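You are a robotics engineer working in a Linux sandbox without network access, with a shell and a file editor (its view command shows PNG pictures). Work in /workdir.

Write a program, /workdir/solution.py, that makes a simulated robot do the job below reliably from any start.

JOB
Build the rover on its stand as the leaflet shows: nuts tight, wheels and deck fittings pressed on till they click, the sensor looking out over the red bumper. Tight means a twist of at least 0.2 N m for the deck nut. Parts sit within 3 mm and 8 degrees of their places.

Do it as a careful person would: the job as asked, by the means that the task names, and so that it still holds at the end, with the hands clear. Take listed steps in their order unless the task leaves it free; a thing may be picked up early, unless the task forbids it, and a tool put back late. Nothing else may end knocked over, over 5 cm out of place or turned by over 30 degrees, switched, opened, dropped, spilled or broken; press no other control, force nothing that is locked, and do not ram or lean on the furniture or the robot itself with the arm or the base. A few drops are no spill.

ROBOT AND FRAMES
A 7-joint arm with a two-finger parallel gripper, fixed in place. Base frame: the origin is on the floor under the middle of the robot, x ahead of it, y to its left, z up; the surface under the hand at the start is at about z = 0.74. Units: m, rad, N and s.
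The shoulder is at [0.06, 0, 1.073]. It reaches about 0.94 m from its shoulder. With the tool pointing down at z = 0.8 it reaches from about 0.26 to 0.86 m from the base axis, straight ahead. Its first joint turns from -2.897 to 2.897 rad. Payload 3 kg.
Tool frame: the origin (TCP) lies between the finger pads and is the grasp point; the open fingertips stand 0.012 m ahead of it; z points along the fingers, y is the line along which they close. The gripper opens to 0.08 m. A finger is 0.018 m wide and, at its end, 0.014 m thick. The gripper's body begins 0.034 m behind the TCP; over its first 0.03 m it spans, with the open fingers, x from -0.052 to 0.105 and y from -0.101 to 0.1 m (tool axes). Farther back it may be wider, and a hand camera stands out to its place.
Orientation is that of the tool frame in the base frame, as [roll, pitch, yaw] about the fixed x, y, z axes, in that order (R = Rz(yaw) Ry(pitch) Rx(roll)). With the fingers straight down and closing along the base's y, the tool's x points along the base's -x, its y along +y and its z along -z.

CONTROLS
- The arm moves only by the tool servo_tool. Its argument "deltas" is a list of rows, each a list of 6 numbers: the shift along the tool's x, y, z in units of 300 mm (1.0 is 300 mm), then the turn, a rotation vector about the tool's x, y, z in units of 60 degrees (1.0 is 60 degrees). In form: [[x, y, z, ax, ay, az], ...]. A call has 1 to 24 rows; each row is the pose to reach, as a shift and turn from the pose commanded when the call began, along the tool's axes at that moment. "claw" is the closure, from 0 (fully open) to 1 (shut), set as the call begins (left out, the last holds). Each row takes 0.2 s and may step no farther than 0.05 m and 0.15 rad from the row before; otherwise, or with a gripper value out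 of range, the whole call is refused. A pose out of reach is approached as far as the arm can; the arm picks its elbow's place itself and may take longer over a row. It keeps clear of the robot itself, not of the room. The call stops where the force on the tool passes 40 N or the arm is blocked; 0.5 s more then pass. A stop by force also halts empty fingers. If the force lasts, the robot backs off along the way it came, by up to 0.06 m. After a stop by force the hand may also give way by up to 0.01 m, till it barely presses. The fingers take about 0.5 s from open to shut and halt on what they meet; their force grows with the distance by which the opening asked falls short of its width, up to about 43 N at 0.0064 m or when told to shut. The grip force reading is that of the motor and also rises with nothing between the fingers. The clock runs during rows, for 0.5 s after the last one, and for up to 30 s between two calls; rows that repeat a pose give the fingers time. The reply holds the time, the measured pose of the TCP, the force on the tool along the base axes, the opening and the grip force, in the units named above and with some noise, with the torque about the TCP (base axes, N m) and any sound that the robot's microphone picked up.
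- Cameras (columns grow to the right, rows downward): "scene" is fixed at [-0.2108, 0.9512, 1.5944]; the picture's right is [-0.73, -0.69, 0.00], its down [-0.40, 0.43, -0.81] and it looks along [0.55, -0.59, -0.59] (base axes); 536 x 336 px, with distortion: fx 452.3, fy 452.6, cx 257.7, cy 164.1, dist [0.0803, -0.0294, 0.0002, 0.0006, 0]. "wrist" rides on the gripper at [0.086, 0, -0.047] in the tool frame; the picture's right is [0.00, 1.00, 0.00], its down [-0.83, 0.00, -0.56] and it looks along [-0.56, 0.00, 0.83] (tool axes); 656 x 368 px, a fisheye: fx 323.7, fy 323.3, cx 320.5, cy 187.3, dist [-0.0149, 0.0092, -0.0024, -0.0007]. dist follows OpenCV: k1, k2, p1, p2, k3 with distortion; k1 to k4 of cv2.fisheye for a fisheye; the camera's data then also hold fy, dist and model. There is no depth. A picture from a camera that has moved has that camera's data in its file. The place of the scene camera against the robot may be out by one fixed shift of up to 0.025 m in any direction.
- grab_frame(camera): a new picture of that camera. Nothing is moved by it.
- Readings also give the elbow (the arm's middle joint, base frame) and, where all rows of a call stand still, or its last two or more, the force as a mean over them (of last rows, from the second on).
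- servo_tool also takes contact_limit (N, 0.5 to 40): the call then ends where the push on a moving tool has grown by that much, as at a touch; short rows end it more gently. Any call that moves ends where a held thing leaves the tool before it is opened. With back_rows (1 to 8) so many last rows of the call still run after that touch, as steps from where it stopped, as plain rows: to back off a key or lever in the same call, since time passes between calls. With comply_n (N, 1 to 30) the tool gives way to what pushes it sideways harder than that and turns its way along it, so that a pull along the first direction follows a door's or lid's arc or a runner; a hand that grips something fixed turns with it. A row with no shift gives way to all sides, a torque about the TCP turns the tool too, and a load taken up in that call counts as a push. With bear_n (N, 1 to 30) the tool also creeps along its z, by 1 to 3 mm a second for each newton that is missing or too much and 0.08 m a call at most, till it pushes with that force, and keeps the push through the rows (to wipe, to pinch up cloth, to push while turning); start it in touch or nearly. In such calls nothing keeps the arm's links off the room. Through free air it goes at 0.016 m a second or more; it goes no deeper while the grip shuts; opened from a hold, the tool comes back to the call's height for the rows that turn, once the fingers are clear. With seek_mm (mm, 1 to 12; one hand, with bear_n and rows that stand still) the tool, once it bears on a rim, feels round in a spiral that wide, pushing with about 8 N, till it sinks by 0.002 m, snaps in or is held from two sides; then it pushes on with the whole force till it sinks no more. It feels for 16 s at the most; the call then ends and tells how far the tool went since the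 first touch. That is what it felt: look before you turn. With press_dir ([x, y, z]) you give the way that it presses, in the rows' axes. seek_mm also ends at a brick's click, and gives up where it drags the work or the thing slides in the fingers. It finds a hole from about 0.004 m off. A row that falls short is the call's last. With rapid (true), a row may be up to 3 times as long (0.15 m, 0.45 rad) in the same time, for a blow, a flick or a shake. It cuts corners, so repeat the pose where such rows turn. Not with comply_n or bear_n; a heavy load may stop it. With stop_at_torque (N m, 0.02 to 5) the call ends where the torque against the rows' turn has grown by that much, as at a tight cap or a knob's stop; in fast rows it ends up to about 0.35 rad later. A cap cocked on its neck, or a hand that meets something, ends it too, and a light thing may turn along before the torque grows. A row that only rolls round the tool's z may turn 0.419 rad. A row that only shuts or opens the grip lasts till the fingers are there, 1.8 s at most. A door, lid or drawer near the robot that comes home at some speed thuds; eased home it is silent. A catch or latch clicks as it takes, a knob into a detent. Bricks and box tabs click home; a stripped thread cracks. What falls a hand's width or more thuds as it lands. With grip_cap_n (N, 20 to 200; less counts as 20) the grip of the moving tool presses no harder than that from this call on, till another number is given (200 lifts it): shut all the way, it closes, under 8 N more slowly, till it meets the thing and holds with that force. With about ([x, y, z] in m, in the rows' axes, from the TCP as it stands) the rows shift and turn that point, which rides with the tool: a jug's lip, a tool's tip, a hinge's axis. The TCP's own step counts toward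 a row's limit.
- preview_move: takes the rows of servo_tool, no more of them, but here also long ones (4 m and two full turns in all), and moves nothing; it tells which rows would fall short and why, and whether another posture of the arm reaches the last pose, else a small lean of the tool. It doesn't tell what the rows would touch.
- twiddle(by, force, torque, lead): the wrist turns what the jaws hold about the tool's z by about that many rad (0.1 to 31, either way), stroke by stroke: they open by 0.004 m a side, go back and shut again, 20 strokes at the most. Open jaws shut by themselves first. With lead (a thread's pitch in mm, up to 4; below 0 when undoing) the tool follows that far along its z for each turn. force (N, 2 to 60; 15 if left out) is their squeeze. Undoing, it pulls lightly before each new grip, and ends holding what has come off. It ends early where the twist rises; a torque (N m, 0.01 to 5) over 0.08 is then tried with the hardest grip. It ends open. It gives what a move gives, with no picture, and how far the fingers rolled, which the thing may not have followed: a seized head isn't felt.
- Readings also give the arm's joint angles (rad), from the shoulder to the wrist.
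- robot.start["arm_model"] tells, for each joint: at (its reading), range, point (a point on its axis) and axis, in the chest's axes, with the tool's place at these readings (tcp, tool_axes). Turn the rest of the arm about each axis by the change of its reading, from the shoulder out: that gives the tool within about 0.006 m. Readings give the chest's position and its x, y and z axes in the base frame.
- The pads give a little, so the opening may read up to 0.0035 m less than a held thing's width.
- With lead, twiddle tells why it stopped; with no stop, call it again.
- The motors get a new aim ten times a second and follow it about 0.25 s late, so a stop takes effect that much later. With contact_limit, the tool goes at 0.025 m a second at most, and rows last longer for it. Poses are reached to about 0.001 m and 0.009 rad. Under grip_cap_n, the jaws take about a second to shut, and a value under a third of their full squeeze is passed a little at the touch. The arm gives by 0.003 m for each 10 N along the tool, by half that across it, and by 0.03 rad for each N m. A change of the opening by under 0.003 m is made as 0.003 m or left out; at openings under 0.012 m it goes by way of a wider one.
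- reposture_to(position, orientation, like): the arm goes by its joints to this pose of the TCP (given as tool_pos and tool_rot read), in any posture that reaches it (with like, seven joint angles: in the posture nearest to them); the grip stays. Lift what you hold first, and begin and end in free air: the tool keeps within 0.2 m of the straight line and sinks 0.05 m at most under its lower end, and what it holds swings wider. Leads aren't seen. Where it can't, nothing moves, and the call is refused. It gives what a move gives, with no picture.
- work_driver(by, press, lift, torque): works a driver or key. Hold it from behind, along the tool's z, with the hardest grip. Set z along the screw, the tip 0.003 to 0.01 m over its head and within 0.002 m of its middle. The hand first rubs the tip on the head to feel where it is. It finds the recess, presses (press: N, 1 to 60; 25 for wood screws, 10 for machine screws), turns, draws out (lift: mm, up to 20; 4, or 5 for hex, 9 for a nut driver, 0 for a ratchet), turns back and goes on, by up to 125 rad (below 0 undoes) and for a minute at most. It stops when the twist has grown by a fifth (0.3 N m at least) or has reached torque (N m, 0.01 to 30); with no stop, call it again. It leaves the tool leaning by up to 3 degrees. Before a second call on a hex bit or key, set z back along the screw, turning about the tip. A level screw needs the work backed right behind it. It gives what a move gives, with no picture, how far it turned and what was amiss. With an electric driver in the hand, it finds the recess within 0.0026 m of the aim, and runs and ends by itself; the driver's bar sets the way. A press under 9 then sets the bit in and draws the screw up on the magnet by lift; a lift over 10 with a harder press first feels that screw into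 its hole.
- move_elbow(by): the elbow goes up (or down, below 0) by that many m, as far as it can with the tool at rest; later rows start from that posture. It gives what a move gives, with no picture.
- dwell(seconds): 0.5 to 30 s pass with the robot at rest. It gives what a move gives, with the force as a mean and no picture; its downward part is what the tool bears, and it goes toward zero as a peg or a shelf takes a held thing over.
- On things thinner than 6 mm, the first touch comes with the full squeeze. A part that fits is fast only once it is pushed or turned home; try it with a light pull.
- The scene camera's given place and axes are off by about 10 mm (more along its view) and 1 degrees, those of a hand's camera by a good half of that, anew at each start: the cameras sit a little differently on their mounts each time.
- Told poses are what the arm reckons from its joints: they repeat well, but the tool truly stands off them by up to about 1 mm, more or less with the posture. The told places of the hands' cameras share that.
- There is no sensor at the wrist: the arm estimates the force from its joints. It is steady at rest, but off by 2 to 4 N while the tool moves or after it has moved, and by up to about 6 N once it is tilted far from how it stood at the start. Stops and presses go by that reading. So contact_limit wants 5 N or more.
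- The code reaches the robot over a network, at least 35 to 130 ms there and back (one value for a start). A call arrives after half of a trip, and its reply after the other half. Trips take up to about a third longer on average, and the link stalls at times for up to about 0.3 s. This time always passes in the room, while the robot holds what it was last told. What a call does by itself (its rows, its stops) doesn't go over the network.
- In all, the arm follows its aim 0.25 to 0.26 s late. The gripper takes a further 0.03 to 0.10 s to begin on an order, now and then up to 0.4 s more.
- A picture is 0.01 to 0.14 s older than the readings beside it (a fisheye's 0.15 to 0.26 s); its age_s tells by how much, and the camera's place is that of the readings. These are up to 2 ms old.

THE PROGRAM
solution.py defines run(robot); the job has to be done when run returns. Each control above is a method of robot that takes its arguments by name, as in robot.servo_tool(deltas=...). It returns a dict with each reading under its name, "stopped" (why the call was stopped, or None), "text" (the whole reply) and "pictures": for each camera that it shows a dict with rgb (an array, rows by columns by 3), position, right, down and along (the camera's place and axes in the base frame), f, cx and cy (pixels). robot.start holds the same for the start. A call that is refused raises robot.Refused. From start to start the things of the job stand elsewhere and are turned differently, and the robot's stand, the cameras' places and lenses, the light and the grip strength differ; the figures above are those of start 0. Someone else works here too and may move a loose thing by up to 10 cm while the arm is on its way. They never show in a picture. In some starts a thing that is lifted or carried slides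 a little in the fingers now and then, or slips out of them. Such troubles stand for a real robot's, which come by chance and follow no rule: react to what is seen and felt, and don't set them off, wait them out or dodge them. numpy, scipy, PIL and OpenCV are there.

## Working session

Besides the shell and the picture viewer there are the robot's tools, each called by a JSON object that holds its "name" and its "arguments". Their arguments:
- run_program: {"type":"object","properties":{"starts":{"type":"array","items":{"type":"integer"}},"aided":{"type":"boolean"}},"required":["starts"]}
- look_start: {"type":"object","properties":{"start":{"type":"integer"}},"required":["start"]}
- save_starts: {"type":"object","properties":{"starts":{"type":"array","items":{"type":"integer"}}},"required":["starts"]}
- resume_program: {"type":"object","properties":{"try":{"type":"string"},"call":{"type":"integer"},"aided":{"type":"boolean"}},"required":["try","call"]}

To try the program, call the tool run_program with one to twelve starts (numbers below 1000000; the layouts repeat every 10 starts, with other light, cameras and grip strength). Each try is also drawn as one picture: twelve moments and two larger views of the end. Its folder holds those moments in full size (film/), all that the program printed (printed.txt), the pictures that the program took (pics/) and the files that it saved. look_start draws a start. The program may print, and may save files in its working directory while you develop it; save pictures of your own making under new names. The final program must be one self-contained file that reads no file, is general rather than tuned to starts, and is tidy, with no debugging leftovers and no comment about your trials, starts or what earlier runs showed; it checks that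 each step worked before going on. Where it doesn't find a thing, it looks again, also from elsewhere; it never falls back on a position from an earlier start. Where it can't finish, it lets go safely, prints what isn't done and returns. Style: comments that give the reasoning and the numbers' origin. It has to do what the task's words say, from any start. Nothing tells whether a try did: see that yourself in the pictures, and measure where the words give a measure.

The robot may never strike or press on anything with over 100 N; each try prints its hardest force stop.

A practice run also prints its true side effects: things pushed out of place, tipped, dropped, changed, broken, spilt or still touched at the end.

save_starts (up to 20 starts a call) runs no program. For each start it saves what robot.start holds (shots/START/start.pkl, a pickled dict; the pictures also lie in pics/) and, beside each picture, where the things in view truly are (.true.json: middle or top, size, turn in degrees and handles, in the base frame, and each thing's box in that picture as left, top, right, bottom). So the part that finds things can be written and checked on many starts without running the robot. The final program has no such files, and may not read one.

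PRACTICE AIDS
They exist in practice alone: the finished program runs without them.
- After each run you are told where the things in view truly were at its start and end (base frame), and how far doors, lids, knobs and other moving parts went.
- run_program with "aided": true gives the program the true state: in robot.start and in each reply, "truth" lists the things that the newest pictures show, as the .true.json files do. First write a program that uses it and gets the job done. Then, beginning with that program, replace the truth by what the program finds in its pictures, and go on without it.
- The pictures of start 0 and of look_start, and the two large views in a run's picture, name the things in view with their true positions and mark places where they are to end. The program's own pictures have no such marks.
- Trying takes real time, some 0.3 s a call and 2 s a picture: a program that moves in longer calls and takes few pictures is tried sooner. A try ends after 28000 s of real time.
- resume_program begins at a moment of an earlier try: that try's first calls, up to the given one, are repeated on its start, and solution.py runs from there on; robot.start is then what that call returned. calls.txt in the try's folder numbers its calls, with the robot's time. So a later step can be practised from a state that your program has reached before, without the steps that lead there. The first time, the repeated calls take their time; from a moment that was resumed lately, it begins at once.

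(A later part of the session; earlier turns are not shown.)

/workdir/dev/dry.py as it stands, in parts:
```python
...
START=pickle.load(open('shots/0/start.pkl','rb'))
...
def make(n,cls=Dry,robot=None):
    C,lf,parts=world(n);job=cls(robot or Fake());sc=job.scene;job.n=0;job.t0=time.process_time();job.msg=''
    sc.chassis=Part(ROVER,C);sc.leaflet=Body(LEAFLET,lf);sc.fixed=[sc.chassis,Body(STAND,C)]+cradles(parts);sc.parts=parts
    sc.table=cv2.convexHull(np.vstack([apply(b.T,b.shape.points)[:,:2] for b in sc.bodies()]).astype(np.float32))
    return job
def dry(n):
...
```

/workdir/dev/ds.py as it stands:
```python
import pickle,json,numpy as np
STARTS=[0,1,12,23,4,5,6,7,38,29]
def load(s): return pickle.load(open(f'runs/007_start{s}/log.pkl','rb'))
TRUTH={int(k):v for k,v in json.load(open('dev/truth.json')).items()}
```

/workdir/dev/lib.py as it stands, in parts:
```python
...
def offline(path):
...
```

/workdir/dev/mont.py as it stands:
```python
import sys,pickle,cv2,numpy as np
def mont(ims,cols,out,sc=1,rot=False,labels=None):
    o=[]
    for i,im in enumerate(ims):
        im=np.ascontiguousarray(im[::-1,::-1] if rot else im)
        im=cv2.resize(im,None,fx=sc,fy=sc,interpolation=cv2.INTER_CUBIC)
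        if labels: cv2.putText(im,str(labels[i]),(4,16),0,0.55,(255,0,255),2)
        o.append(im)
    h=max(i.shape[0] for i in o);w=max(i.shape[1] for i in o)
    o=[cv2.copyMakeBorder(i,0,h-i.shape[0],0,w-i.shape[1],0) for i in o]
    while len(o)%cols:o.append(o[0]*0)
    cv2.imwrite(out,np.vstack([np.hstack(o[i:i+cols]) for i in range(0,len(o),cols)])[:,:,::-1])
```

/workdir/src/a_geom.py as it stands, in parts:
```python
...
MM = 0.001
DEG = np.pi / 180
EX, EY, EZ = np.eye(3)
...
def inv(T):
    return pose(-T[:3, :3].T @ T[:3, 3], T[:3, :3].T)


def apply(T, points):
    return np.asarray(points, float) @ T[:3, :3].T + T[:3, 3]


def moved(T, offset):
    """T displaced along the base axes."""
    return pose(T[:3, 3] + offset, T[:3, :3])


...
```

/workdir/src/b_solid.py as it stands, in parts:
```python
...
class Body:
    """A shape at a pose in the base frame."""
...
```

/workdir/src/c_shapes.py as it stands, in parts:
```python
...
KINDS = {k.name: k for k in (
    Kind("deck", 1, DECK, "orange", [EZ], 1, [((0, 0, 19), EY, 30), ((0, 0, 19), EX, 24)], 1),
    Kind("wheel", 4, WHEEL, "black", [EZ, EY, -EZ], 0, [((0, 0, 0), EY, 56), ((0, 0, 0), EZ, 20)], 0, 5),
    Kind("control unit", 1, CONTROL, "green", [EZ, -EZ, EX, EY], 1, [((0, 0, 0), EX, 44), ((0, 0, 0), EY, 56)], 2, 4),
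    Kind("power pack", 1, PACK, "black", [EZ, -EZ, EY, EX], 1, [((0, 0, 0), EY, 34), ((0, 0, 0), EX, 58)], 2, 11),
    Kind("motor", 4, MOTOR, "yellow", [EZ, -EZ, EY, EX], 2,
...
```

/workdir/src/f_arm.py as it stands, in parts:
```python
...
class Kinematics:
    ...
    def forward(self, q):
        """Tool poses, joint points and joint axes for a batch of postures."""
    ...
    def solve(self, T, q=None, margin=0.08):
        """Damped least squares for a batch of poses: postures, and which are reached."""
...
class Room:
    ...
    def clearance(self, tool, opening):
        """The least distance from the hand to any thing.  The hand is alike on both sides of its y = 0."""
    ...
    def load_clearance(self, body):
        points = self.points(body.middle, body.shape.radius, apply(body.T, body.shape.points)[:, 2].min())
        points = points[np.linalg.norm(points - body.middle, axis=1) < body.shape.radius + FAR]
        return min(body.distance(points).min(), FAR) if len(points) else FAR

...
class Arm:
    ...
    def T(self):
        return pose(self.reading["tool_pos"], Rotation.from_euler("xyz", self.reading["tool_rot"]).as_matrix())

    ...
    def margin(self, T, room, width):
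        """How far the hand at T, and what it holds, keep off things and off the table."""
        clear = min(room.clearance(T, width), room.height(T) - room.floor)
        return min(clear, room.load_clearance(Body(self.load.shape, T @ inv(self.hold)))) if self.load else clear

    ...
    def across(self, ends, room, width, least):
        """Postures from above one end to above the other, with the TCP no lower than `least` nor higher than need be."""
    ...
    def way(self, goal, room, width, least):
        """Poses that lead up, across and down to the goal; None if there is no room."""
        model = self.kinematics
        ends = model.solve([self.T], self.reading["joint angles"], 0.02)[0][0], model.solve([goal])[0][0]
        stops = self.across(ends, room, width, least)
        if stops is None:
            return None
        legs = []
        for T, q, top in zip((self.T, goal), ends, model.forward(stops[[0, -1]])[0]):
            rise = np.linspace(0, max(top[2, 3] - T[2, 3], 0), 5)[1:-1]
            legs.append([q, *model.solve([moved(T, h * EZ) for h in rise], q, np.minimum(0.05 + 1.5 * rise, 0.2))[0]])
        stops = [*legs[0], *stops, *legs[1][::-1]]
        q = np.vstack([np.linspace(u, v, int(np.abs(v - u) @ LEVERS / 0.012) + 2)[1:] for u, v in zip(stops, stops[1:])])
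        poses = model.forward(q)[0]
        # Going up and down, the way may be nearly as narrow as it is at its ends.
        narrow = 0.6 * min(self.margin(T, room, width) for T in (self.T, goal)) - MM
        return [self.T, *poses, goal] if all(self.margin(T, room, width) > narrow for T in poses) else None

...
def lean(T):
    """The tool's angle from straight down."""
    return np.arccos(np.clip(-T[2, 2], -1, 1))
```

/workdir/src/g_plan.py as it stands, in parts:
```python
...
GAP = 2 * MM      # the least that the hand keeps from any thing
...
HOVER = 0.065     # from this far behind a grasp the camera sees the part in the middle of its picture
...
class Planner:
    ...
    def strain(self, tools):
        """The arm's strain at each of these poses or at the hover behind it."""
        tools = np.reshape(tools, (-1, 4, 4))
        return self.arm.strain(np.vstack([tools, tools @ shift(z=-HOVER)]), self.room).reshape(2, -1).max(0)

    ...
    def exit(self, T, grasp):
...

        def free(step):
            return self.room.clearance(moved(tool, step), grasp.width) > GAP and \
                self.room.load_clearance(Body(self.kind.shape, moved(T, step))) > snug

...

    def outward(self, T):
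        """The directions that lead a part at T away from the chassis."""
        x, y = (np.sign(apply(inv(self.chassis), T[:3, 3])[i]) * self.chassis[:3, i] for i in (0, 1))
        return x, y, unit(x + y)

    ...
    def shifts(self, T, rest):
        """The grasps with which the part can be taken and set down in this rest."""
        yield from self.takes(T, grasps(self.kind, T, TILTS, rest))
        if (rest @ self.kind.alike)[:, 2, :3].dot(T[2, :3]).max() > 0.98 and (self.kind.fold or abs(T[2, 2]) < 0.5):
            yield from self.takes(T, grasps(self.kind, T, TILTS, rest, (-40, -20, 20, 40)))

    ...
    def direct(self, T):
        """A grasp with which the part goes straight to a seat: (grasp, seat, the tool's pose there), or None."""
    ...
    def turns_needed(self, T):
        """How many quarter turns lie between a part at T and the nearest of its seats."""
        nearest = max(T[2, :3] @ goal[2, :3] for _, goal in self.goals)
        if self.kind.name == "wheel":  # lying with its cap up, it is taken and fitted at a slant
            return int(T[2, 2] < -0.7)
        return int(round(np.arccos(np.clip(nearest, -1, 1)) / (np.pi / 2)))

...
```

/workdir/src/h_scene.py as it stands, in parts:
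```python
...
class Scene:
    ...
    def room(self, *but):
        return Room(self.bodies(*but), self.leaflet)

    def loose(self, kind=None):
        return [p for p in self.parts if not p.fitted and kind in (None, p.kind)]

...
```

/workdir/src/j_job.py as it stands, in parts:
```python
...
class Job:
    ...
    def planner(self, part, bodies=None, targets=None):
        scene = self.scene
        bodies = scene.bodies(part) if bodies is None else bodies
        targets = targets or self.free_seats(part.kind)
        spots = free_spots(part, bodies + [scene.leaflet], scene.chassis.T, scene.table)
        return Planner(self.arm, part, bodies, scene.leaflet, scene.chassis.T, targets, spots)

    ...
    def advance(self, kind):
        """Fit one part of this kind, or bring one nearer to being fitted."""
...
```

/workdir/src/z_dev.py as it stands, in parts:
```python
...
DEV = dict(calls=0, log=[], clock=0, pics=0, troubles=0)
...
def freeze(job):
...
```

```bash
cd /workdir && cat src/z_dev.py dev/build.py dev/lib.py dev/dry.py dev/sim.py dev/brief.sh
```

```text
# ---- development hooks -----------------------------------------------------
import pickle, base64, zlib, traceback
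np.set_printoptions(suppress=True, linewidth=200, precision=4)
SHAPES = dict(CHASSIS=CHASSIS, STAND=STAND, CRADLE=CRADLE, LEAFLET=LEAFLET)
DEV = dict(calls=0, log=[], clock=0, pics=0, troubles=0)


LOG = open("log.txt", "a") if "mont" not in dir() and "glob" not in dir() else None


def note(*a):
    print(f"[{DEV['calls']} t{DEV['clock']:.0f} c{time.process_time():.0f}]",
          *[round(float(x), 4) if isinstance(x, (float, np.floating)) else x for x in a], file=LOG, flush=True)


def mm(T):
    return f"{np.round(T[:3, 3] / MM, 2)} {np.round(rotvec(T) / DEG, 2)}"


class Spy:
    def __init__(self, robot):
        self._r, self.start, self.Refused = robot, dict(robot.start), robot.Refused

    def __getattr__(self, name):
        def call(**k):
            DEV["calls"] += 1
            r = getattr(self._r, name)(**k)
            DEV["clock"] = r.get("clock", DEV["clock"])
            if name == "grab_frame":
                DEV["pics"] += 1
                DEV["truth"] = r.get("truth")
                arm = DEV["job"].arm
                pickle.dump(dict(data=r["pictures"], truth=r.get("truth"), state=freeze(DEV["job"])),
                            open(f"p{DEV['calls']:04d}.pkl", "wb"))
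            else:
                extra = [l for l in r["text"].split("\n") if l.split(":")[0] not in (
                    "clock", "tool_pos", "tool_rot", "force", "wrist_torque", "grip_width", "grasp_force", "joint angles",
                    "elbow", "chest position", "chest axes", "joints allow a turn about the tool's z of", "mean force")]
                o = " ".join(f"{a}={np.round(b, 3) if a != 'deltas' else len(b)}" for a, b in k.items())
                extra = [e for e in extra if not e.startswith("stops so far")]
                extra = [e.replace("the force on the tool changed by as much as was asked; the commanded pose now lies on the row's line, as far along as the tool got", "TOUCH") for e in extra]
                if extra or set(k) - {"deltas", "claw", "contact_limit", "seconds"}:
                    note("   ", name, o, "F", r["force"], "M", r["wrist_torque"], "w", r["grip_width"], extra)
            return r
        return call


def freeze(job):
    sc, arm = job.scene, job.arm
    names = {id(v): k for k, v in SHAPES.items()}
    plain = lambda o: {k: v for k, v in vars(o).items() if k not in ("shape", "kind")}
    return dict(calls=DEV["calls"], mount=arm.mount, model=DEV["model"], table=sc.table,
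                reading={k: v for k, v in arm.reading.items() if k not in ("pictures", "truth")},
                leaflet=sc.leaflet and sc.leaflet.T, fixed=[(names[id(b.shape)], b.T) for b in sc.fixed],
                parts=[(p.kind.name, plain(p)) for p in sc.parts],
                load=sc.parts.index(arm.load) if arm.load else None, hold=arm.hold,
                grasp=job.hand.grasp and vars(job.hand.grasp), origin=job.hand.origin,
                seats=[[sc.parts.index(z.part) if z.part in sc.parts else None for z in step] for step in job.steps])


def thaw(job, S):
    sc, arm = job.scene, job.arm
    DEV["calls"], arm.mount, sc.table = S["calls"], S["mount"], S["table"]
    sc.leaflet = None if S["leaflet"] is None else Body(LEAFLET, S["leaflet"])
    if S["fixed"]:
        sc.chassis = Part(ROVER, S["fixed"][0][1])
        sc.fixed = [sc.chassis] + [Body(SHAPES[n], T) for n, T in S["fixed"][1:]]
    for n, v in S["parts"]:
        p = Part(KINDS[n], v["T"])
        vars(p).update(v)
        sc.parts.append(p)
    arm.load, arm.hold = None if S["load"] is None else sc.parts[S["load"]], S["hold"]
    if S.get("grasp"):
        job.hand.grasp, job.hand.origin = Grasp(0, 0, 0, 0), S["origin"]
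        vars(job.hand.grasp).update(S["grasp"])
    for step, row in zip(job.steps, S["seats"]):
        for z, i in zip(step, row):
            z.part = None if i is None else sc.parts[i]


def checkpoint(job, what=""):
    job.arm.call("dwell", seconds=0.5)
    pickle.dump(freeze(job), open(f"s{DEV['calls']:04d}.pkl", "wb"))
    note("== CHECKPOINT", DEV["calls"], what)


def truly(body, frame=np.eye(4)):
    t = [t for t in DEV.get("truth") or [] if "centre" in t]
    if not t:
        return ""
    b = min(t, key=lambda t: np.linalg.norm(t["centre"] - body.middle))
    return f"truth {b['name']} off {np.round((body.middle - b['centre']) @ frame[:3, :3] / MM, 1)} yaw {b.get('yaw')} tilt {b.get('tilt')}"


STATE = None  #STATE
SCRIPT = None  #SCRIPT


def run(robot):
    spy = Spy(robot)
    S = STATE and pickle.loads(zlib.decompress(base64.b64decode(STATE)))
    if S:
        spy.start = {**S["reading"], **{k: v for k, v in robot.start.items()}, **S["model"]}
    DEV["model"] = {k: spy.start[k] for k in ("arm_model", "chest position", "chest axes")}
    job = DEV["job"] = Job(spy)
    if S:
        thaw(job, S)
    try:
        if SCRIPT:
            exec(SCRIPT, {**globals(), "job": job, "arm": job.arm, "scene": job.scene})
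        else:
            try:
                if not job.scene.chassis:
                    job.scene.survey()
                    checkpoint(job, "survey")
                for step in job.steps:
                    job.do(step)
            except (Trouble, Stuck) as reason:
                print("GIVING UP", reason)
                note("GIVING UP", reason)
            job.stand_clear()
            print("left:", [seat.kind.name for seat in job.free_seats()])
    except Exception:
        print(traceback.format_exc()[-600:])
        note(traceback.format_exc())
    note("end; pictures", DEV["pics"])
"""build.py [final] | [state.pkl] [script.py]"""
import sys,glob,re,base64,zlib
a=sys.argv[1:]
final='final' in a
src=''.join(open(f).read() for f in sorted(glob.glob('/workdir/src/[a-%s]_*.py'%('y' if final else 'z'))))
if final:
    src=''.join(l for l in src.splitlines(True) if not l.rstrip().endswith('#D'))
else:
    for x in a:
        if x.endswith('.pkl'): src=src.replace('STATE = None  #STATE','STATE = %r'%base64.b64encode(zlib.compress(open(x,'rb').read())).decode())
        if x.endswith('.py'): src=src.replace('SCRIPT = None  #SCRIPT','SCRIPT = %r'%open(x).read())
compile(src,'solution.py','exec')
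open('/workdir/solution.py','w').write(src)
print(len(src.splitlines()),'lines')
import sys,glob,pickle,json; sys.path.insert(0,'dev')
for f in sorted(glob.glob('src/[a-z]_*.py')): exec(compile(open(f).read(),f,'exec'))
from mont import mont
from ds import *
np.set_printoptions(suppress=True,linewidth=170,precision=3)
def overlay(p,bodies,others=(),sc=4,pad=15,gain=120,found=True):
    E=[Edges(p,b,[o for o in list(bodies)+list(others) if o is not b]) for b in bodies]; E=[e for e in E if len(e.points)]
    U=p.project(np.vstack([apply(b.T,b.shape.points) for b in bodies]))
    lo=np.clip(U.min(0)-pad,0,p.size-20).astype(int);hi=np.clip(U.max(0)+pad,lo+20,p.size).astype(int)
    im=np.clip(p.rgb[lo[1]:hi[1],lo[0]:hi[0]]*gain,0,255).astype(np.uint8)
    im=cv2.resize(im,None,fx=sc,fy=sc,interpolation=cv2.INTER_CUBIC)
    for e in E:
        e.search(2); r=e.misfit()
        for u,w,s,m in zip(e.pixels(),e.weight,e.strength,r):
            c=(0,255,0) if s>0.3 and abs(m)<0.7 else (255,0,255)
            cv2.circle(im,tuple((((u-lo+0.5)*sc-0.5)*4).astype(int)),5 if w>0.3 else 2,c,-1,cv2.LINE_AA,2)
    return im
class Dummy:
    class Refused(Exception): pass
def offline(path):
    S=pickle.load(open(path,'rb')); P=S if 'state' in S else None
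    if P: S=P['state']
    r=Dummy(); r.start={**S['reading'],**S['model']}
    job=Job(r); thaw(job,S); DEV['job']=job; DEV['model']=S['model']
    if P:
        DEV['truth']=P['truth']
        job.pic=Picture(P['data']['wrist'],job.arm.mount,fingers(job.arm.T,job.arm.opening))
    return job
LOG=sys.stdout
"""planner + travel dry run. args: layouts (0-9 real, >=10 synthetic)"""
exec(open('dev/lib.py').read())
W={k%10:v for k,v in pickle.load(open('dev/worlds.pkl','rb')).items()}
START=pickle.load(open('shots/0/start.pkl','rb'))
def cradles(parts): return [Body(CRADLE,pose([*p.T[:2,3],TABLE_Z])@rot_z(heading(p.T[:,2])+np.pi/2)) for p in parts if p.kind.name=='wheel']
def world(n):
    if n<10:
        C,lf,ps=W[n];return C,lf,[Part(KINDS[k],T) for k,T in ps]
    rng=np.random.default_rng(n);C,lf,_=W[n%10];U=rng.uniform
    parts=[];fixed=[Body(CHASSIS,C),Body(STAND,C),Body(LEAFLET,lf)];h=heading(C[:,0])
    def far(T,k):
        m=apply(T,KINDS[k].shape.middle);return np.hypot(m[0]-0.06,m[1])>0.875 or np.hypot(m[0],m[1])<0.35
    def at(k,x,y,yaw,rest=0): return pose([*apply(C,[x,y,0])[:2],0])@rot_z(h+yaw*DEG)@KINDS[k].laid[rest]
    def ok(ps,g=0.02):
        for p in ps:
            P=apply(p.T,p.shape.points)
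            if far(p.T,p.kind.name) or min(b.distance(P).min() for b in fixed[1:]+parts)<g or fixed[0].distance(P).min()<0.004: return False
            x,y,_=apply(inv(C),p.middle)
            if abs(x)<0.105 and abs(y)<0.063: return False
        return True
    def add(f,g=0.02):
        for _ in range(2000):
            ps=f()
            if ok(ps,g): parts.extend(ps);fixed.extend(cradles(ps));return
        raise Exception('layout')
    add(lambda:[Part(KINDS['deck'],at('deck',U(-.07,.05),U(.108,.22),rng.choice([0,0,0,90,-90])+U(-11,11)))])
    def pair(s):
        x,y,a=U(-.1,.1),s*U(.27,.4),U(-32,32);f=rng.choice([0,180])
        return [Part(KINDS['wheel'],at('wheel',x+d*np.cos(a*DEG),y+d*np.sin(a*DEG),a+f)) for d in (-.05,.05)]
    add(lambda:pair(1));add(lambda:pair(-1))
    for i in range(4): add(lambda:[Part(KINDS['motor'],at('motor',U(-.11,.17),U(-.3,0),U(-35,35)+180*(i%2),i//2))],0.012)
    for k,y in (('power pack',(-.46,0)),('spacer',(-.44,0)),('spacer',(-.44,0)),('control unit',(-.08,.45)),('nut',(-.12,.45)),('nut',(-.12,.45)),('beacon',(-.15,.46)),('beacon',(-.15,.46)),('sensor',(0,.4))):
        add(lambda:[Part(KINDS[k],at(k,U(-.22,.2),U(*y),U(0,360)))])
    return C,lf,parts
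class Fake:
    class Refused(Exception): pass
    def __init__(s):
        s.start=dict(START);s.kin=Kinematics(START);s.q=np.array(START['joint angles']);s.T=Arm(s).T;s.t=0;s.w=0.08;s.trace=[]
    def servo_tool(s,deltas,claw=None,**k):
        o=s.T;last=np.zeros(6);text=''
        if not 0<len(deltas)<=24: raise s.Refused('rows')
        for d in deltas:
            d=np.array(d)*np.r_[[.3]*3,[60*DEG]*3];a,b=gap(twist(last),twist(d));last=d
            if a>0.05 or b>0.15: raise s.Refused(f'step {a} {b}')
            q=s.q.copy();q[2]*=0.9
            q,ok=s.kin.solve([o@twist(d)],q,0.0);s.q=q[0];s.t+=0.2
            if not ok[0]: s.T=s.kin.forward(q)[0][0];text='out of reach';print('      fake miss',mm(inv(s.T)@o@twist(d)),s.q);break
            s.T=o@twist(d);s.trace.append(s.T)
        if claw is not None: s.w=0.08*(1-claw)
        s.t+=0.6
        return {'tool_pos':s.T[:3,3],'tool_rot':Rotation.from_matrix(s.T[:3,:3]).as_euler('xyz'),'joint angles':s.q,'grip_width':s.w,'stopped':None,'text':text,'force':[0,0,0]}
class DryHand(Hand):
    def go(s,goal,*a):
        arm=s.arm;r=arm.robot;t=r.t;r.trace=[];c=time.process_time()
        arm.travel(goal,s.scene.room(),*a);s.job.cpu=max(s.job.cpu,time.process_time()-c)
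        if arm.load:
            z=[apply(T@inv(arm.hold),arm.load.shape.points)[:,2].min()-TABLE_Z for T in r.trace]
            s.job.Z+=z;return f't{r.t-t:.1f} z {np.round(np.array(z[::2])*1000).astype(int).tolist()}'
    def take(s,part,g,planner):
        arm=s.arm;s.job.n+=1
        if s.job.n>60: raise Exception('loop')
        s.job.msg=f"{part.kind.name} at {np.round(apply(inv(s.scene.chassis.T),part.middle)[:2]*1000)} r{np.hypot(*part.middle[:2]):.2f} lean {lean(part.T@g.hold)/DEG:.0f} op+{(g.opening-g.width)*1000:.0f} w{g.width*1000:.0f} cost {g.cost:.1f}"
        tool=part.T@g.hold
        s.go(tool@shift(z=-HOVER),g.opening)
        assert arm.line(tool),'descent'
        arm.grip(g.width);arm.load,arm.hold=part,g.hold
        assert arm.rows([moved(tool,e) for e in g.exit]),'exit'
        return True
    def put(s,T):
        arm=s.arm;m=s.go(moved(T@arm.hold,0.033*EZ));assert arm.line(T@arm.hold),'put'
        s.job.say('MOVE',s.job.msg,'->',np.round(apply(inv(s.scene.chassis.T),T[:3,3])[:2]*1000),f'lean {lean(T@arm.hold)/DEG:.0f}',m)
        arm.load.T=T;arm.load=None;assert arm.line(arm.T@shift(z=-HOVER)),'back'
    def install(s,seat,goal):
        arm=s.arm;C=s.scene.chassis.T;tool=C@goal@arm.hold;part=arm.load
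        m=s.go(moved(tool,-C[:3,:3]@seat.way*(seat.entry+0.025)));assert arm.line(tool),'seat'
        if VERB>1:s.job.say('fit',s.job.msg,f'lean {lean(tool)/DEG:.0f}',m)
        arm.load=None;part.T,part.fitted,seat.part=C@goal,True,part;assert arm.line(arm.T@shift(z=-HOVER)),'back'
class Dry(Job):
    def __init__(s,r):
        Job.__init__(s,r);s.hand=DryHand(s.arm,s.scene);s.hand.job=s;s.Z=[];s.cpu=0
    def say(s,*a):
        if VERB:print('   ',*a,f'[{time.process_time()-s.t0:.0f}]',flush=True)
_note=note
def note(*a):
    if 'dry.py' not in sys.argv[0] or str(a[0]).startswith('travel'):_note(*a)
import os;VERB=int(os.environ.get('V',1))
def make(n,cls=Dry,robot=None):
    C,lf,parts=world(n);job=cls(robot or Fake());sc=job.scene;job.n=0;job.t0=time.process_time();job.msg=''
    sc.chassis=Part(ROVER,C);sc.leaflet=Body(LEAFLET,lf);sc.fixed=[sc.chassis,Body(STAND,C)]+cradles(parts);sc.parts=parts
    sc.table=cv2.convexHull(np.vstack([apply(b.T,b.shape.points)[:,:2] for b in sc.bodies()]).astype(np.float32))
    return job
def dry(n):
    job=make(n);sc=job.scene;bad=0
    if VERB:print('layout',n)
    for step in job.steps:
        try:
            while not all(z.part for z in step): job.advance(step[0].kind)
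        except (Trouble,AssertionError) as e:
            bad+=1;k=step[0].kind
            print('  FAIL',n,e,[(np.round(apply(inv(sc.chassis.T),p.middle)[:2]*1000),round(float(np.hypot(p.middle[0]-0.06,p.middle[1])),2)) for p in sc.loose(k)] if 'no way to take' in str(e) else job.msg+' '+traceback.format_exc().split('\n')[-8 if isinstance(e,Trouble) else -4].strip(),flush=True)
            job.arm.load=None;job.arm.robot.__init__();job.arm.reading=job.arm.robot.start
            for p,z in zip(sc.loose(k),[z for z in step if not z.part]):p.T=sc.chassis.T@z.T;p.fitted=True;z.part=p
    print('done',n,'bad',bad,'takes',job.n,'simt',round(job.arm.robot.t),'cpu',round(time.process_time()-job.t0),'maxtravelcpu',round(job.cpu,1),'carry rows',len(job.Z),'z pct',np.round(np.percentile(job.Z,[25,50,75,95,100])*1000),flush=True)
if __name__=='__main__' and 'dry.py' in sys.argv[0]:
    for a in sys.argv[1:]: dry(int(a))
"""logic test on a crude fake world with rendering. args: layout [p_move p_slide p_slip] ; env S=1 runs the survey"""
exec(open('dev/dry.py').read())
class Sim(Fake):
    def __init__(s,n,ps=(0,0,0)):
        Fake.__init__(s);s.C,lf,s.parts=world(n);s.fixed=[Body(CHASSIS,s.C),Body(STAND,s.C),Body(LEAFLET,lf)]+cradles(s.parts)
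        s.rng=np.random.default_rng(n+int(os.environ.get('SEED',0)));s.held=None;s.ps=ps;s.seats=[z for st in seats() for z in st];s.turned=0
        s.cam=dict(START['pictures']['wrist']);P=Picture(s.cam);P.T=np.eye(4)
        u,v=np.meshgrid(np.arange(656),np.arange(368));s.rays=P.rays(np.dstack([u,v]).reshape(-1,2))
        s.mount=inv(s.T)@P.told
        s.start['pictures']=dict(scene=s.render(START['pictures']['scene']),wrist=s.grab_frame()['pictures']['wrist'])
    def render(s,cam,rays=None):
        P=Picture(cam);h,w=cam['rgb'].shape[:2]
        rays=P.rays(np.dstack(np.meshgrid(np.arange(w),np.arange(h))).reshape(-1,2)) if rays is None else rays@P.T[:3,:3].T
        d,c,nm,o=cast(s.fixed+s.parts+fingers(s.T,s.w),P.eye,rays)
        im=(RGB[c]*(0.72+0.28*nm[:,2:])*135).reshape(h,w,3).astype(np.float32)
        return {**cam,'rgb':np.clip(cv2.GaussianBlur(im,(5,5),0.8)+s.rng.normal(0,2,im.shape),0,255).astype(np.uint8)}
    def grab_frame(s,camera=None):
        T=s.T@s.mount;s.cam.update(position=T[:3,3],right=T[:3,0],down=T[:3,1],along=T[:3,2])
        return {'pictures':{'wrist':s.render(s.cam,s.rays)},'truth':[dict(name=p.kind.name,centre=p.middle) for p in s.parts]}
    def reply(s,text='',stopped=None):
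        return {'clock':s.t,'tool_pos':s.T[:3,3],'tool_rot':Rotation.from_matrix(s.T[:3,:3]).as_euler('xyz'),'joint angles':s.q,'grip_width':s.w,'stopped':stopped,'text':text,'force':[0,0,0],'wrist_torque':0}
    def dwell(s,seconds): return s.reply()
    def twiddle(s,**k): s.turned+=1;s.w=0.039;return s.reply('torque asked' if s.turned%3==0 else '')
    def seat(s,p):
        for z in s.seats:
            if z.kind is p.kind and not z.part:
                way=s.C[:3,:3]@z.way;d=(s.C@z.T)[:3,3]-p.T[:3,3];sh=d@way;lat=d-sh*way
                if np.linalg.norm(lat)<0.012 and -0.01<sh<z.entry+0.004: return z,way,sh,lat
    def drop(s,p):
        r=s.seat(p)
        if r and r[2]<r[0].entry-0.002 and np.linalg.norm(r[3])<0.003:
            p.T=min((s.C@r[0].T@S for S in p.kind.alike),key=lambda T:gap(T,p.T)[1]);r[0].part=p;p.fitted=True;return
        R=max((R@S for R in p.kind.rests for S in p.kind.alike),key=lambda R:R[2,:3]@p.T[2,:3])
        M=(p.T[:3,:3]@R[:3,:3].T);p.T=pose([*p.middle[:2],0])@rot_z(np.arctan2(M[1,0]-M[0,1],M[0,0]+M[1,1]))@R
        if p.kind.name=='wheel' and any(np.linalg.norm(c.middle[:2]-p.middle[:2])<0.008 for c in s.fixed[3:]): p.T=moved(p.T,0.005*EZ)
    def scatter(s,p,rests,reach):
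        for _ in range(500):
            T=pose([*(p.middle[:2]+s.rng.uniform(-reach,reach,2)),0])@rot_z(s.rng.uniform(0,7))@rests[s.rng.integers(len(rests))];reach*=1.01
            P=apply(T,p.shape.points)
            if min(b.distance(P).min() for b in s.fixed+s.parts if b is not p)>0.012 and 0.36<np.hypot(*T[:2,3])<0.85: p.T=T;return
    def servo_tool(s,deltas,claw=None,contact_limit=None,bear_n=None,seek_mm=None,press_dir=None,stop_at_torque=None):
        if stop_at_torque: return s.reply('torque grew','x')
        if claw is not None:
            w=0.08*(1-claw)
            if s.held and w>s.w: s.drop(s.held);s.held=None
            elif not s.held:
                for p in s.parts:
                    P=apply(inv(s.T)@p.T,p.shape.points);P=P[(abs(P[:,0])<0.009)&(P[:,2]<0.012)&(P[:,2]>-0.007)&(abs(P[:,1])<s.w/2+0.001)]
                    if len(P) and np.ptp(P[:,1])>w:
                        w=np.ptp(P[:,1])
                        if not p.fitted: p.T=moved(p.T,-s.T[:3,1]*(P[:,1].max()+P[:,1].min())/2);s.held=p;s.rel=inv(s.T)@p.T
                        else: assert p.kind.name=='nut'
            else: w=s.w
            s.w=w
        if bear_n and s.held and (r:=s.seat(s.held)):
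            z,way,sh,lat=r
            if np.linalg.norm(lat)<(seek_mm or 1)*MM:
                s.T=moved(s.T,lat+way*(sh-z.loose));s.held.T=s.T@s.rel;return s.reply('heard: snap'*z.clicks,'sank')
            return s.reply()
        o=s.T;last=np.zeros(6)
        if not 0<len(deltas)<=24: raise s.Refused('rows')
        for d in deltas:
            d=np.array(d)*np.r_[[.3]*3,[60*DEG]*3];a,b=gap(twist(last),twist(d));last=d
            if a>0.05 or b>0.15: raise s.Refused(f'step {a} {b}')
        far=np.linalg.norm(np.array(deltas[-1][:3]))*0.3>0.1
        if far and not s.held and s.rng.random()<s.ps[0]:
            end=(o@twist(d))[:3,3];c=[p for p in s.parts if not p.fitted and p.kind.name!='wheel' and np.linalg.norm(p.middle-end)<0.08]
            if c: print('  ## moved',c[0].kind.name);s.scatter(c[0],[resting(c[0].shape,c[0].T)],0.07)
        for i,d in enumerate(deltas):
            goal=o@twist(np.array(d)*np.r_[[.3]*3,[60*DEG]*3]);T0=s.T;s.t+=0.2
            q=s.q.copy();q[2]*=0.9;q,ok=s.kin.solve([goal],q,0.0);s.q=q[0]
            if not ok[0]: s.T=s.kin.forward(q)[0][0];return s.reply('out of reach')
            for t in np.linspace(0,1,8 if contact_limit else 2)[1:]:
                s.T=blend(T0,goal,t)
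                if s.held:
                    p=s.held;p.T=s.T@s.rel
                    if contact_limit and (r:=s.seat(p)):
                        z,way,sh,lat=r;inn=np.linalg.norm(lat)<0.0008
                        if sh<(z.loose if inn else z.entry-0.0005): return s.reply('heard: snap'*int(z.clicks and inn),'touch')
                    elif contact_limit and goal[2,3]<T0[2,3] and apply(p.T,p.shape.points)[:,2].min()<TABLE_Z-0.0005: return s.reply('','touch')
            if s.held and far and i==len(deltas)//2:
                if s.rng.random()<s.ps[1]: s.rel=shift(s.rng.normal(0,.003),0,s.rng.uniform(0,.003))@rot_y(s.rng.normal(0,.07))@s.rel;print('  ## slid')
                elif s.rng.random()<s.ps[2]:
                    p=s.held;s.held=None;s.w=0;print('  ## slipped',p.kind.name);s.scatter(p,p.kind.rests,0.05);return s.reply('heard: thud','left the tool')
            c=Room([b for b in s.fixed+s.parts if b is not s.held],None).clearance(s.T,s.w+0.002)
            if c==0 and not s.turned%3: print('  ## HAND COLLIDES',s.T[:3,3])
        s.t+=0.6
        return s.reply()
time.sleep=lambda t:None
def checkpoint(*a):pass
n=int(sys.argv[1]);sim=Sim(n,[float(a) for a in sys.argv[2:]] or (0,0,0))
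class Spy2:
    def __getattr__(s,k):
        f=getattr(sim,k)
        if k!='grab_frame': return f
        def g(**a): r=f();DEV['truth']=r['truth'];DEV['clock']=sim.t;return r
        return g
job=Job(Spy2()) if os.environ.get('S') else make(n,Job,Spy2())
DEV['troubles']=-100
if not job.scene.chassis: job.scene.survey()
for step in job.steps: job.do(step)
job.stand_clear()
print('RESULT',n,sum(bool(z.part) for z in sim.seats),'of 18')
#!/bin/bash
# compact view of a log
grep -vE "CHECKPOINT" $1 | awk '{k=$0; sub(/^\[[^]]*\]/,"",k); if (k!=p) print; p=k}' | sed -E 's/np.float64//g; s/servo_tool //; s/; the commanded pose is now the measured one//; s/ +/ /g; s/\[ /[/g' | cut -c1-${2:-190}
```

```bash
cd /workdir && export OMP_NUM_THREADS=1 && (V=0 timeout 560 python3 dev/dry.py 1 2 3 4 5 6 7 8 > v/dry1.log 2>&1 &) ; timeout 500 python3 dev/sim.py 3 0.1 0.1 0.15 > v/sim3.log 2>&1; grep -E "##|TROUBLE|RESULT|Error|Traceback|askew|no way" v/sim3.log | cut -c1-200; tail -3 v/sim3.log | cut -c1-200; cat v/dry1.log
```

```text
  ## moved motor
[0 t77 c33] TROUBLE the motor is not where it was
  ## slipped motor
[0 t119 c49] TROUBLE the arm was stopped on its way
  ## slipped spacer
[0 t222 c87] TROUBLE the arm was stopped on its way
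  ## slipped spacer
[0 t246 c97] TROUBLE the arm was stopped on its way
Trying again, because there is no way to take a spacer.
[0 t264 c113] TROUBLE there is no way to take a spacer
Trying again, because there is no way to take a spacer.
[0 t273 c130] TROUBLE there is no way to take a spacer
Trying again, because there is no way to take a spacer.
[0 t282 c147] TROUBLE there is no way to take a spacer
Trying again, because there is no way to take a spacer.
[0 t291 c164] TROUBLE there is no way to take a spacer
Trying again, because there is no way to take a spacer.
[0 t300 c182] TROUBLE there is no way to take a spacer
Trying again, because there is no way to take a spacer.
[0 t310 c202] TROUBLE there is no way to take a spacer
Trying again, because there is no way to take a spacer.
[0 t319 c222] TROUBLE there is no way to take a spacer
Trying again, because there is no way to take a spacer.
[0 t328 c240] TROUBLE there is no way to take a spacer
Trying again, because there is no way to take a spacer.
[0 t337 c255] TROUBLE there is no way to take a spacer
Trying again, because there is no way to take a spacer.
[0 t346 c268] TROUBLE there is no way to take a spacer
Trying again, because there is no way to take a spacer.
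[0 t356 c284] TROUBLE there is no way to take a spacer
Trying again, because there is no way to take a spacer.
[0 t365 c302] TROUBLE there is no way to take a spacer
Trying again, because there is no way to take a spacer.
[0 t374 c318] TROUBLE there is no way to take a spacer
Trying again, because there is no way to take a spacer.
[0 t383 c336] TROUBLE there is no way to take a spacer
Trying again, because there is no way to take a spacer.
[0 t392 c356] TROUBLE there is no way to take a spacer
Trying again, because there is no way to take a spacer.
[0 t402 c375] TROUBLE there is no way to take a spacer
Trying again, because there is no way to take a spacer.
[0 t411 c395] TROUBLE there is no way to take a spacer
Trying again, because there is no way to take a spacer.
[0 t420 c415] TROUBLE there is no way to take a spacer
Trying again, because there is no way to take a spacer.
[0 t429 c436] TROUBLE there is no way to take a spacer
Trying again, because there is no way to take a spacer.
[0 t438 c455] TROUBLE there is no way to take a spacer
Trying again, because there is no way to take a spacer.
[0 t448 c471] TROUBLE there is no way to take a spacer
Trying again, because there is no way to take a spacer.
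[0 t457 c487] TROUBLE there is no way to take a spacer
[0 t466 c489] rover 0.549 319.7348 [ 0.91 -0.09  0.  ] [ 0.   -0.    0.62] truth power pack off [-0.9 -0.8  5.5] yaw None tilt None
[0 t466 c489] confirm spacer [0.04] 0.7469 [ 0.05 -0.04  0.01] [-0.    0.   -0.11] truth spacer off [ 0.1 -0.2 -0.1] yaw None tilt None
[0 t466 c489] confirm spacer [0.79] 0.9573 [ 0.17 -0.01 -0.01] [-0.  -0.2 -0. ] truth spacer off [ 0.6 -0.8 -0.2] yaw None tilt None
done 1 bad 0 takes 30 simt 403 cpu 100 maxtravelcpu 4.8 carry rows 412 z pct [ 33.  49.  96. 125. 127.]
done 2 bad 0 takes 26 simt 347 cpu 75 maxtravelcpu 3.3 carry rows 389 z pct [ 33.  40.  85. 125. 128.]
done 3 bad 0 takes 28 simt 362 cpu 78 maxtravelcpu 2.5 carry rows 402 z pct [ 33.  47.  94. 126. 128.]
done 4 bad 0 takes 26 simt 333 cpu 57 maxtravelcpu 4.3 carry rows 384 z pct [ 33.  40.  84. 120. 128.]
done 5 bad 0 takes 26 simt 359 cpu 82 maxtravelcpu 3.4 carry rows 430 z pct [ 34.  46.  85. 126. 128.]
[0 t0 c439] travel: no way 0
[0 t0 c439] travel: no way 0.92
[0 t0 c439] travel: no way 0.98
[0 t0 c439] travel: no way 1.08
  FAIL 6 the arm finds no way to get there deck at [  4. 110.] r0.61 lean 0 op+16 w24 cost 2.2 m=s.go(moved(tool,-C[:3,:3]@seat.way*(seat.entry+0.025)));assert arm.line(tool),'seat'
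done 6 bad 1 takes 26 simt 177 cpu 79 maxtravelcpu 2.3 carry rows 345 z pct [ 33.  41.  83. 123. 129.]
```

```bash
cd /workdir && export OMP_NUM_THREADS=1 && sed -n '/t246/,/t273/p' v/sim3.log | cut -c1-220 | head -40; cat v/dry1.log | tail -3
cat > dev/t30.py <<'E'
import sys; sys.argv=['x']
exec(open('dev/dry.py').read())
VERB=1
job=make(6); sc=job.scene
orig=Arm.way
def way(self,goal,room,width,least):
    r=orig(self,goal,room,width,least)
    if r is None:
        model=self.kinematics
        ends = model.solve([self.T], self.reading["joint angles"], 0.02)[0][0], model.solve([goal])[0][0]
        st=self.across(ends,room,width,least)
        print('noway',least,'across',None if st is None else len(st),'margins',self.margin(self.T,room,width),self.margin(goal,room,width),ends)
        pickle.dump((freeze(job),goal,width),open('v/noway.pkl','wb'))
    return r
Arm.way=way
DEV['model']={k:START[k] for k in ("arm_model", "chest position", "chest axes")}
for step in job.steps[:4]:
    while not all(z.part for z in step): job.advance(step[0].kind)
E
timeout 280 python3 dev/t30.py 2>&1 | tail -20 | cut -c1-250
```

```text
[0 t246 c96] confirm spacer [0.52] 0.743 [ 0.02  0.02 -0.  ] [ 0.01 -0.   -0.58] truth spacer off [-0. -0.  0.] yaw None tilt None
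[0 t246 c97] gripped spacer 0.0147 0.0148 [ 0. -0.  0.] [ 0. -0.  0.] [0 0 0] lean 25.0087
  ## slipped spacer
Trying again, because the arm was stopped on its way.
[0 t246 c97] TROUBLE the arm was stopped on its way
[0 t264 c99] rover 0.9205 582.0848 [0.02 0.   0.  ] [ 0. -0. -0.] truth power pack off [-0.  -0.   5.8] yaw None tilt None
[0 t264 c99] confirm spacer [0.57] 0.9158 [ 0.02  0.04 -0.01] [-0.   -0.   -5.28] truth spacer off [ 0.  -0.1 -0. ] yaw None tilt None
[0 t264 c99] gather spacer [np.float64(0.75)]
Trying again, because there is no way to take a spacer.
[0 t264 c113] TROUBLE there is no way to take a spacer
[0 t273 c115] rover 0.8549 1075.8851 [ 0.   -0.02  0.  ] [-0.  0. -0.] truth power pack off [-0.   0.   5.8] yaw None tilt None
[0 t0 c496] travel: no way 0.98
[0 t0 c496] travel: no way 1.08
  FAIL 7 the arm finds no way to get there deck at [-29. 137.] r0.74 lean 0 op+16 w24 cost 1.0 m=s.go(moved(tool,-C[:3,:3]@seat.way*(seat.entry+0.025)));assert arm.line(tool),'seat'
[0 t0 c37] travel: no way 0.92
noway 0.98 across 36 margins 0.017030912709673645 0.02 (array([ 0.63 ,  0.544,  0.058,  2.116, -0.065,  0.482, -1.598]), array([ 0.914,  0.34 , -0.001,  2.159, -0.002,  0.642, -1.442]))
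[0 t0 c37] travel: no way 0.98
noway 1.08 across 36 margins 0.017030912709673645 0.02 (array([ 0.63 ,  0.544,  0.058,  2.116, -0.065,  0.482, -1.598]), array([ 0.914,  0.34 , -0.001,  2.159, -0.002,  0.642, -1.442]))
[0 t0 c37] travel: no way 1.08
Traceback (most recent call last):
  File "/workdir/dev/t30.py", line 18, in <module>
    while not all(z.part for z in step): job.advance(step[0].kind)
                                         ~~~~~~~~~~~^^^^^^^^^^^^^^
  File "src/j_job.py", line 102, in advance
    if any(map(action, parts)):
       ~~~^^^^^^^^^^^^^^^^^^^^
  File "src/j_job.py", line 52, in fit_directly
    self.hand.install(seat, goal)
    ~~~~~~~~~~~~~~~~~^^^^^^^^^^^^
  File "<string>", line 75, in install
  File "<string>", line 55, in go
  File "src/f_arm.py", line 293, in travel
    raise Trouble("the arm finds no way to get there")
Trouble: the arm finds no way to get there
```

```bash
cd /workdir && export OMP_NUM_THREADS=1 && cat > dev/t31.py <<'E'
import sys; sys.argv=['x']
exec(open('dev/lib.py').read())
S,goal,width=pickle.load(open('v/noway.pkl','rb'))
pickle.dump(S,open('v/tmp.pkl','wb'))
job=offline('v/tmp.pkl');arm=job.arm;room=job.scene.room()
om=Arm.margin
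log=[]
def margin(self,T,room,width):
    m=om(self,T,room,width);log.append((T[:3,3],m,room.clearance(T,width),room.load_clearance(Body(self.load.shape, T @ inv(self.hold)))));return m
model=arm.kinematics
ends = model.solve([arm.T], arm.reading["joint angles"], 0.02)[0][0], model.solve([goal])[0][0]
st=arm.across(ends,room,width,0)
print(arm.T[:3,3],goal[:3,3]);print(model.forward(st)[0][:,:3,3])
oa=Arm.across;Arm.across=lambda *a:st
Arm.margin=margin
print(arm.way(goal,room,width,0))
for l in log:print(l)
E
timeout 280 python3 dev/t31.py 2>&1 | tail -60 | cut -c1-250; cat v/dry1.log | tail -3
```

```text
[0.502 0.366 0.792] [0.407 0.449 0.878]
[[0.502 0.366 0.838]
 [0.499 0.368 0.85 ]
 [0.497 0.371 0.842]
 [0.494 0.374 0.85 ]
 [0.492 0.376 0.862]
 [0.489 0.379 0.862]
 [0.487 0.381 0.862]
 [0.484 0.384 0.862]
 [0.481 0.387 0.862]
 [0.479 0.389 0.862]
 [0.476 0.392 0.862]
 [0.474 0.394 0.862]
 [0.471 0.397 0.862]
 [0.468 0.399 0.862]
 [0.466 0.402 0.862]
 [0.463 0.404 0.862]
 [0.46  0.406 0.862]
 [0.458 0.409 0.873]
 [0.455 0.411 0.885]
 [0.452 0.414 0.885]
 [0.45  0.416 0.885]
 [0.447 0.418 0.885]
 [0.444 0.42  0.885]
 [0.441 0.423 0.885]
 [0.438 0.425 0.885]
 [0.436 0.427 0.885]
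 [0.433 0.43  0.885]
 [0.43  0.432 0.885]
 [0.427 0.434 0.887]
 [0.424 0.436 0.876]
 [0.422 0.438 0.868]
 [0.419 0.44  0.88 ]
 [0.416 0.443 0.875]
 [0.413 0.445 0.873]
 [0.41  0.447 0.866]
 [0.407 0.449 0.878]]
None
(array([0.502, 0.366, 0.792]), np.float64(0.017030912709673645), np.float64(0.02), np.float64(0.017030912709673645))
(array([0.407, 0.449, 0.878]), np.float64(0.02), np.float64(0.02), 0.02)
(array([0.502, 0.366, 0.796]), np.float64(0.015549592765262802), np.float64(0.02), np.float64(0.015549592765262802))
(array([0.502, 0.366, 0.8  ]), np.float64(0.014883977813053147), np.float64(0.02), np.float64(0.014883977813053147))
(array([0.502, 0.366, 0.803]), np.float64(0.014853951654232686), np.float64(0.02), np.float64(0.014853951654232686))
(array([0.502, 0.366, 0.807]), np.float64(0.013350661275972285), np.float64(0.02), np.float64(0.013350661275972285))
(array([0.502, 0.366, 0.811]), np.float64(0.010686949488763326), np.float64(0.02), np.float64(0.010686949488763326))
(array([0.502, 0.366, 0.815]), np.float64(0.008933243056236896), np.float64(0.02), np.float64(0.008933243056236896))
[0 t0 c512] travel: no way 0.98
[0 t0 c512] travel: no way 1.08
  FAIL 7 the arm finds no way to get there control unit at [149.  31.] r0.55 lean 25 op+16 w44 cost 3.6 ~~~~^^^^^^^^^^^^^^^^^^^^^^^^^^^^
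```

```bash
cd /workdir && export OMP_NUM_THREADS=1 && python3 - <<'E'
import re
p='src/f_arm.py';s=open(p).read()
s=s.replace("""        narrow = 0.6 * min(self.margin(T, room, width) for T in (self.T, goal)) - MM
""","""        narrow = min(0.6 * self.margin(T, room, width) - MM for T in (self.T, goal))
        narrow = min(narrow, 3 * MM)
""")
open(p,'w').write(s)
p='src/g_plan.py';s=open(p).read()
old=s[s.index("        def free(step):"):s.index("    def outward")]
new='''        def free(step, hand=GAP, load=snug):
            return self.room.clearance(moved(tool, step), grasp.width) > hand and \\
                self.room.load_clearance(Body(self.kind.shape, moved(T, step))) > load

        # From under the chassis a part first has to come out sideways.
        ways = [(0 * EZ, EZ), (0 * EZ, back)] + [(d * out, EZ) for d in (0.015, 0.04) for out in self.outward(T)]
        for aside, way in ways:
            path = [3 * MM * EZ + aside * k for k in (0.5, 1)]
            path += [path[-1] + d * way for d in (0.008, 0.018, 0.03, 0.045, HOVER)]
            if all(map(free, path)) and self.arm.strain([moved(tool, path[-1])], self.room)[0] < np.inf:
                roomy = way is EZ and all(free(step, 3 * GAP, 3 * GAP) for step in path[-3:])
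                return path[:-2] if roomy else path  # in the open, the way across takes over from 33 mm up
        return None

'''
s=s.replace(old,new)
open(p,'w').write(s)
E
cat v/dry1.log | tail -5 | cut -c1-200; (V=0 timeout 280 python3 dev/dry.py 6 8 > v/dry2.log 2>&1 &); V=1 timeout 280 python3 dev/dry.py 7 2>&1 | cut -c1-200; cat v/dry2.log
```

```text
[0 t0 c512] travel: no way 0
[0 t0 c512] travel: no way 0.92
[0 t0 c512] travel: no way 0.98
[0 t0 c512] travel: no way 1.08
  FAIL 7 the arm finds no way to get there control unit at [149.  31.] r0.55 lean 25 op+16 w44 cost 3.6 ~~~~^^^^^^^^^^^^^^^^^^^^^^^^^^^^
layout 7
    MOVE sensor at [-131.   13.] r0.84 lean 5 op+16 w22 cost 5.7 -> [ 74. 256.] lean 5 t4.4 z [53, 82, 82, 65, 40, 40, 32, 32, 32, 33] [10]
    MOVE power pack at [ -96. -168.] r0.82 lean 10 op+16 w58 cost 2.3 -> [  75. -225.] lean 10 t2.4 z [33, 33, 33, 33, 33] [12]
    MOVE motor at [ -40. -253.] r0.80 lean 5 op+16 w62 cost 3.0 -> [  62. -173.] lean 5 t2.0 z [33, 33, 33, 33] [19]
    MOVE nut at [127. -36.] r0.58 lean 45 op+16 w26 cost 4.6 -> [  90. -165.] lean 45 t1.6 z [33, 33, 33] [35]
    MOVE wheel at [-121. -340.] r0.90 lean 45 op+16 w20 cost 5.3 -> [  90. -195.] lean 0 t3.0 z [34, 33, 33, 33, 33, 33] [44]
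    MOVE control unit at [149.  31.] r0.55 lean 25 op+16 w44 cost 3.6 -> [ 120. -225.] lean 25 t4.2 z [54, 97, 107, 103, 103, 87, 53, 33, 33] [48]
    MOVE beacon at [-128.  459.] r0.94 lean 40 op+16 w16 cost 5.7 -> [  98. -233.] lean 40 t9.2 z [34, 36, 33, 32, 31, 31, 31, 39, 64, 88, 100, 112, 124, 124, 101, 67, 51, 32, 33, 33] [75]
    MOVE beacon at [  90. -225.] r0.67 lean 35 op+16 w16 cost 4.8 -> [  90. -210.] lean 55 t3.4 z [32, 37, 35, 34, 34, 35, 30] [96]
  FAIL 7 there is no way to take a beacon [(array([140., 122.]), 0.52)]
      fake miss [ 0.4  -0.17  0.16] [-0.08 -0.14  0.04] [ 0.574  0.511 -0.117  2.178 -1.634  0.179  2.077]
  FAIL 7 descent sensor at [ 90. 240.] r0.65 lean 30 op+16 w46 cost 4.8 assert arm.line(tool),'descent'
done 7 bad 2 takes 25 simt 0 cpu 118 maxtravelcpu 3.7 carry rows 390 z pct [ 33.  41.  85. 121. 126.]
done 6 bad 0 takes 26 simt 330 cpu 61 maxtravelcpu 3.0 carry rows 359 z pct [ 33.  44.  85. 123. 129.]
done 8 bad 0 takes 26 simt 355 cpu 55 maxtravelcpu 2.6 carry rows 377 z pct [ 33.  41.  85. 120. 135.]
```

```bash
cd /workdir && export OMP_NUM_THREADS=1 && cat > dev/t32.py <<'E'
import sys; n=int(sys.argv[1]); sys.argv=['x']
exec(open('dev/dry.py').read())
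VERB=0
def note(*a):pass
job=make(n); sc=job.scene
DEV['model']={k:START[k] for k in ("arm_model", "chest position", "chest axes")}
try:
  for step in job.steps:
    while not all(z.part for z in step): job.advance(step[0].kind)
except Exception as e:
    print(repr(e)); job.hand.grasp=None; pickle.dump(freeze(job),open('v/fail%d.pkl'%n,'wb'))
E
timeout 280 python3 dev/t32.py 7; cat > dev/t33.py <<'E'
import sys; f,k=sys.argv[1:3]; sys.argv=['x']
exec(open('dev/lib.py').read())
job=offline(f);sc=job.scene
for part in sc.loose(KINDS[k]):
    pl=job.planner(part);T=part.T
    print('part',apply(inv(sc.chassis.T),part.middle),part.middle,T[:3,2],'needed',pl.turns_needed(T))
    print('spots',[np.round(apply(inv(sc.chassis.T),[*s,0])[:2]*1000) for s in pl.spots])
    for rest in sorted(part.kind.rests,key=pl.turns_needed):
        print(' rest',pl.turns_needed(rest))
        for g in itertools.islice(pl.shifts(T,rest),12):
            puts=list(itertools.islice(pl.puts(T,g),12))
            print('   cost',round(g.cost,1),'lean',round(lean(T@g.hold)/DEG),round(lean(g.rest@g.hold)/DEG),'puts',len(puts),[bool(pl.direct(p))*1 for p in puts])
E
timeout 280 python3 dev/t33.py v/fail7.pkl beacon
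```

```text
Trouble('there is no way to take a beacon')Traceback (most recent call last):
  File "/workdir/dev/t33.py", line 3, in <module>
    job=offline(f);sc=job.scene
  File "<string>", line 21, in offline
_pickle.UnpicklingError: invalid load key, '\x0a'.
```

```bash
cd /workdir && export OMP_NUM_THREADS=1 && sed -i 's/f,k=sys.argv\[1:3\]/FN,KN=sys.argv[1:3]/; s/offline(f)/offline(FN)/; s/KINDS\[k\]/KINDS[KN]/' dev/t33.py && timeout 280 python3 dev/t33.py v/fail7.pkl beacon
```

```text
part [ 0.14   0.122 -0.046] [0.464 0.334 0.748] [0.341 0.94  0.   ] needed 1
spots [array([ 30., 150.]), array([150., 150.]), array([  90., -165.]), array([ 90., 150.]), array([  90., -225.]), array([-15., 180.])]
 rest 0
 rest 1
   cost 0.7 lean 0 0 puts 12 [0, 0, 0, 0, 0, 0, 0, 0, 0, 0, 0, 0]
   cost 0.7 lean 0 0 puts 12 [0, 0, 0, 0, 0, 0, 0, 0, 0, 0, 0, 0]
   cost 0.8 lean 0 0 puts 12 [0, 0, 0, 0, 0, 0, 0, 0, 0, 0, 0, 0]
   cost 1.1 lean 5 5 puts 12 [0, 0, 0, 0, 0, 0, 0, 0, 0, 0, 0, 0]
   cost 1.1 lean 5 5 puts 12 [0, 0, 0, 0, 0, 0, 0, 0, 0, 0, 0, 0]
   cost 1.1 lean 5 5 puts 12 [0, 0, 0, 0, 0, 0, 0, 0, 0, 0, 0, 0]
   cost 1.1 lean 5 5 puts 12 [0, 0, 0, 0, 0, 0, 0, 0, 0, 0, 0, 0]
   cost 1.1 lean 5 5 puts 12 [0, 0, 0, 0, 0, 0, 0, 0, 0, 0, 0, 0]
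   cost 1.1 lean 5 5 puts 12 [0, 0, 0, 0, 0, 0, 0, 0, 0, 0, 0, 0]
   cost 1.1 lean 0 0 puts 12 [0, 0, 0, 0, 0, 0, 0, 0, 0, 0, 0, 0]
   cost 1.4 lean 5 5 puts 12 [0, 0, 0, 0, 0, 0, 0, 0, 0, 0, 0, 0]
   cost 1.4 lean 5 5 puts 12 [0, 0, 0, 0, 0, 0, 0, 0, 0, 0, 0, 0]
```

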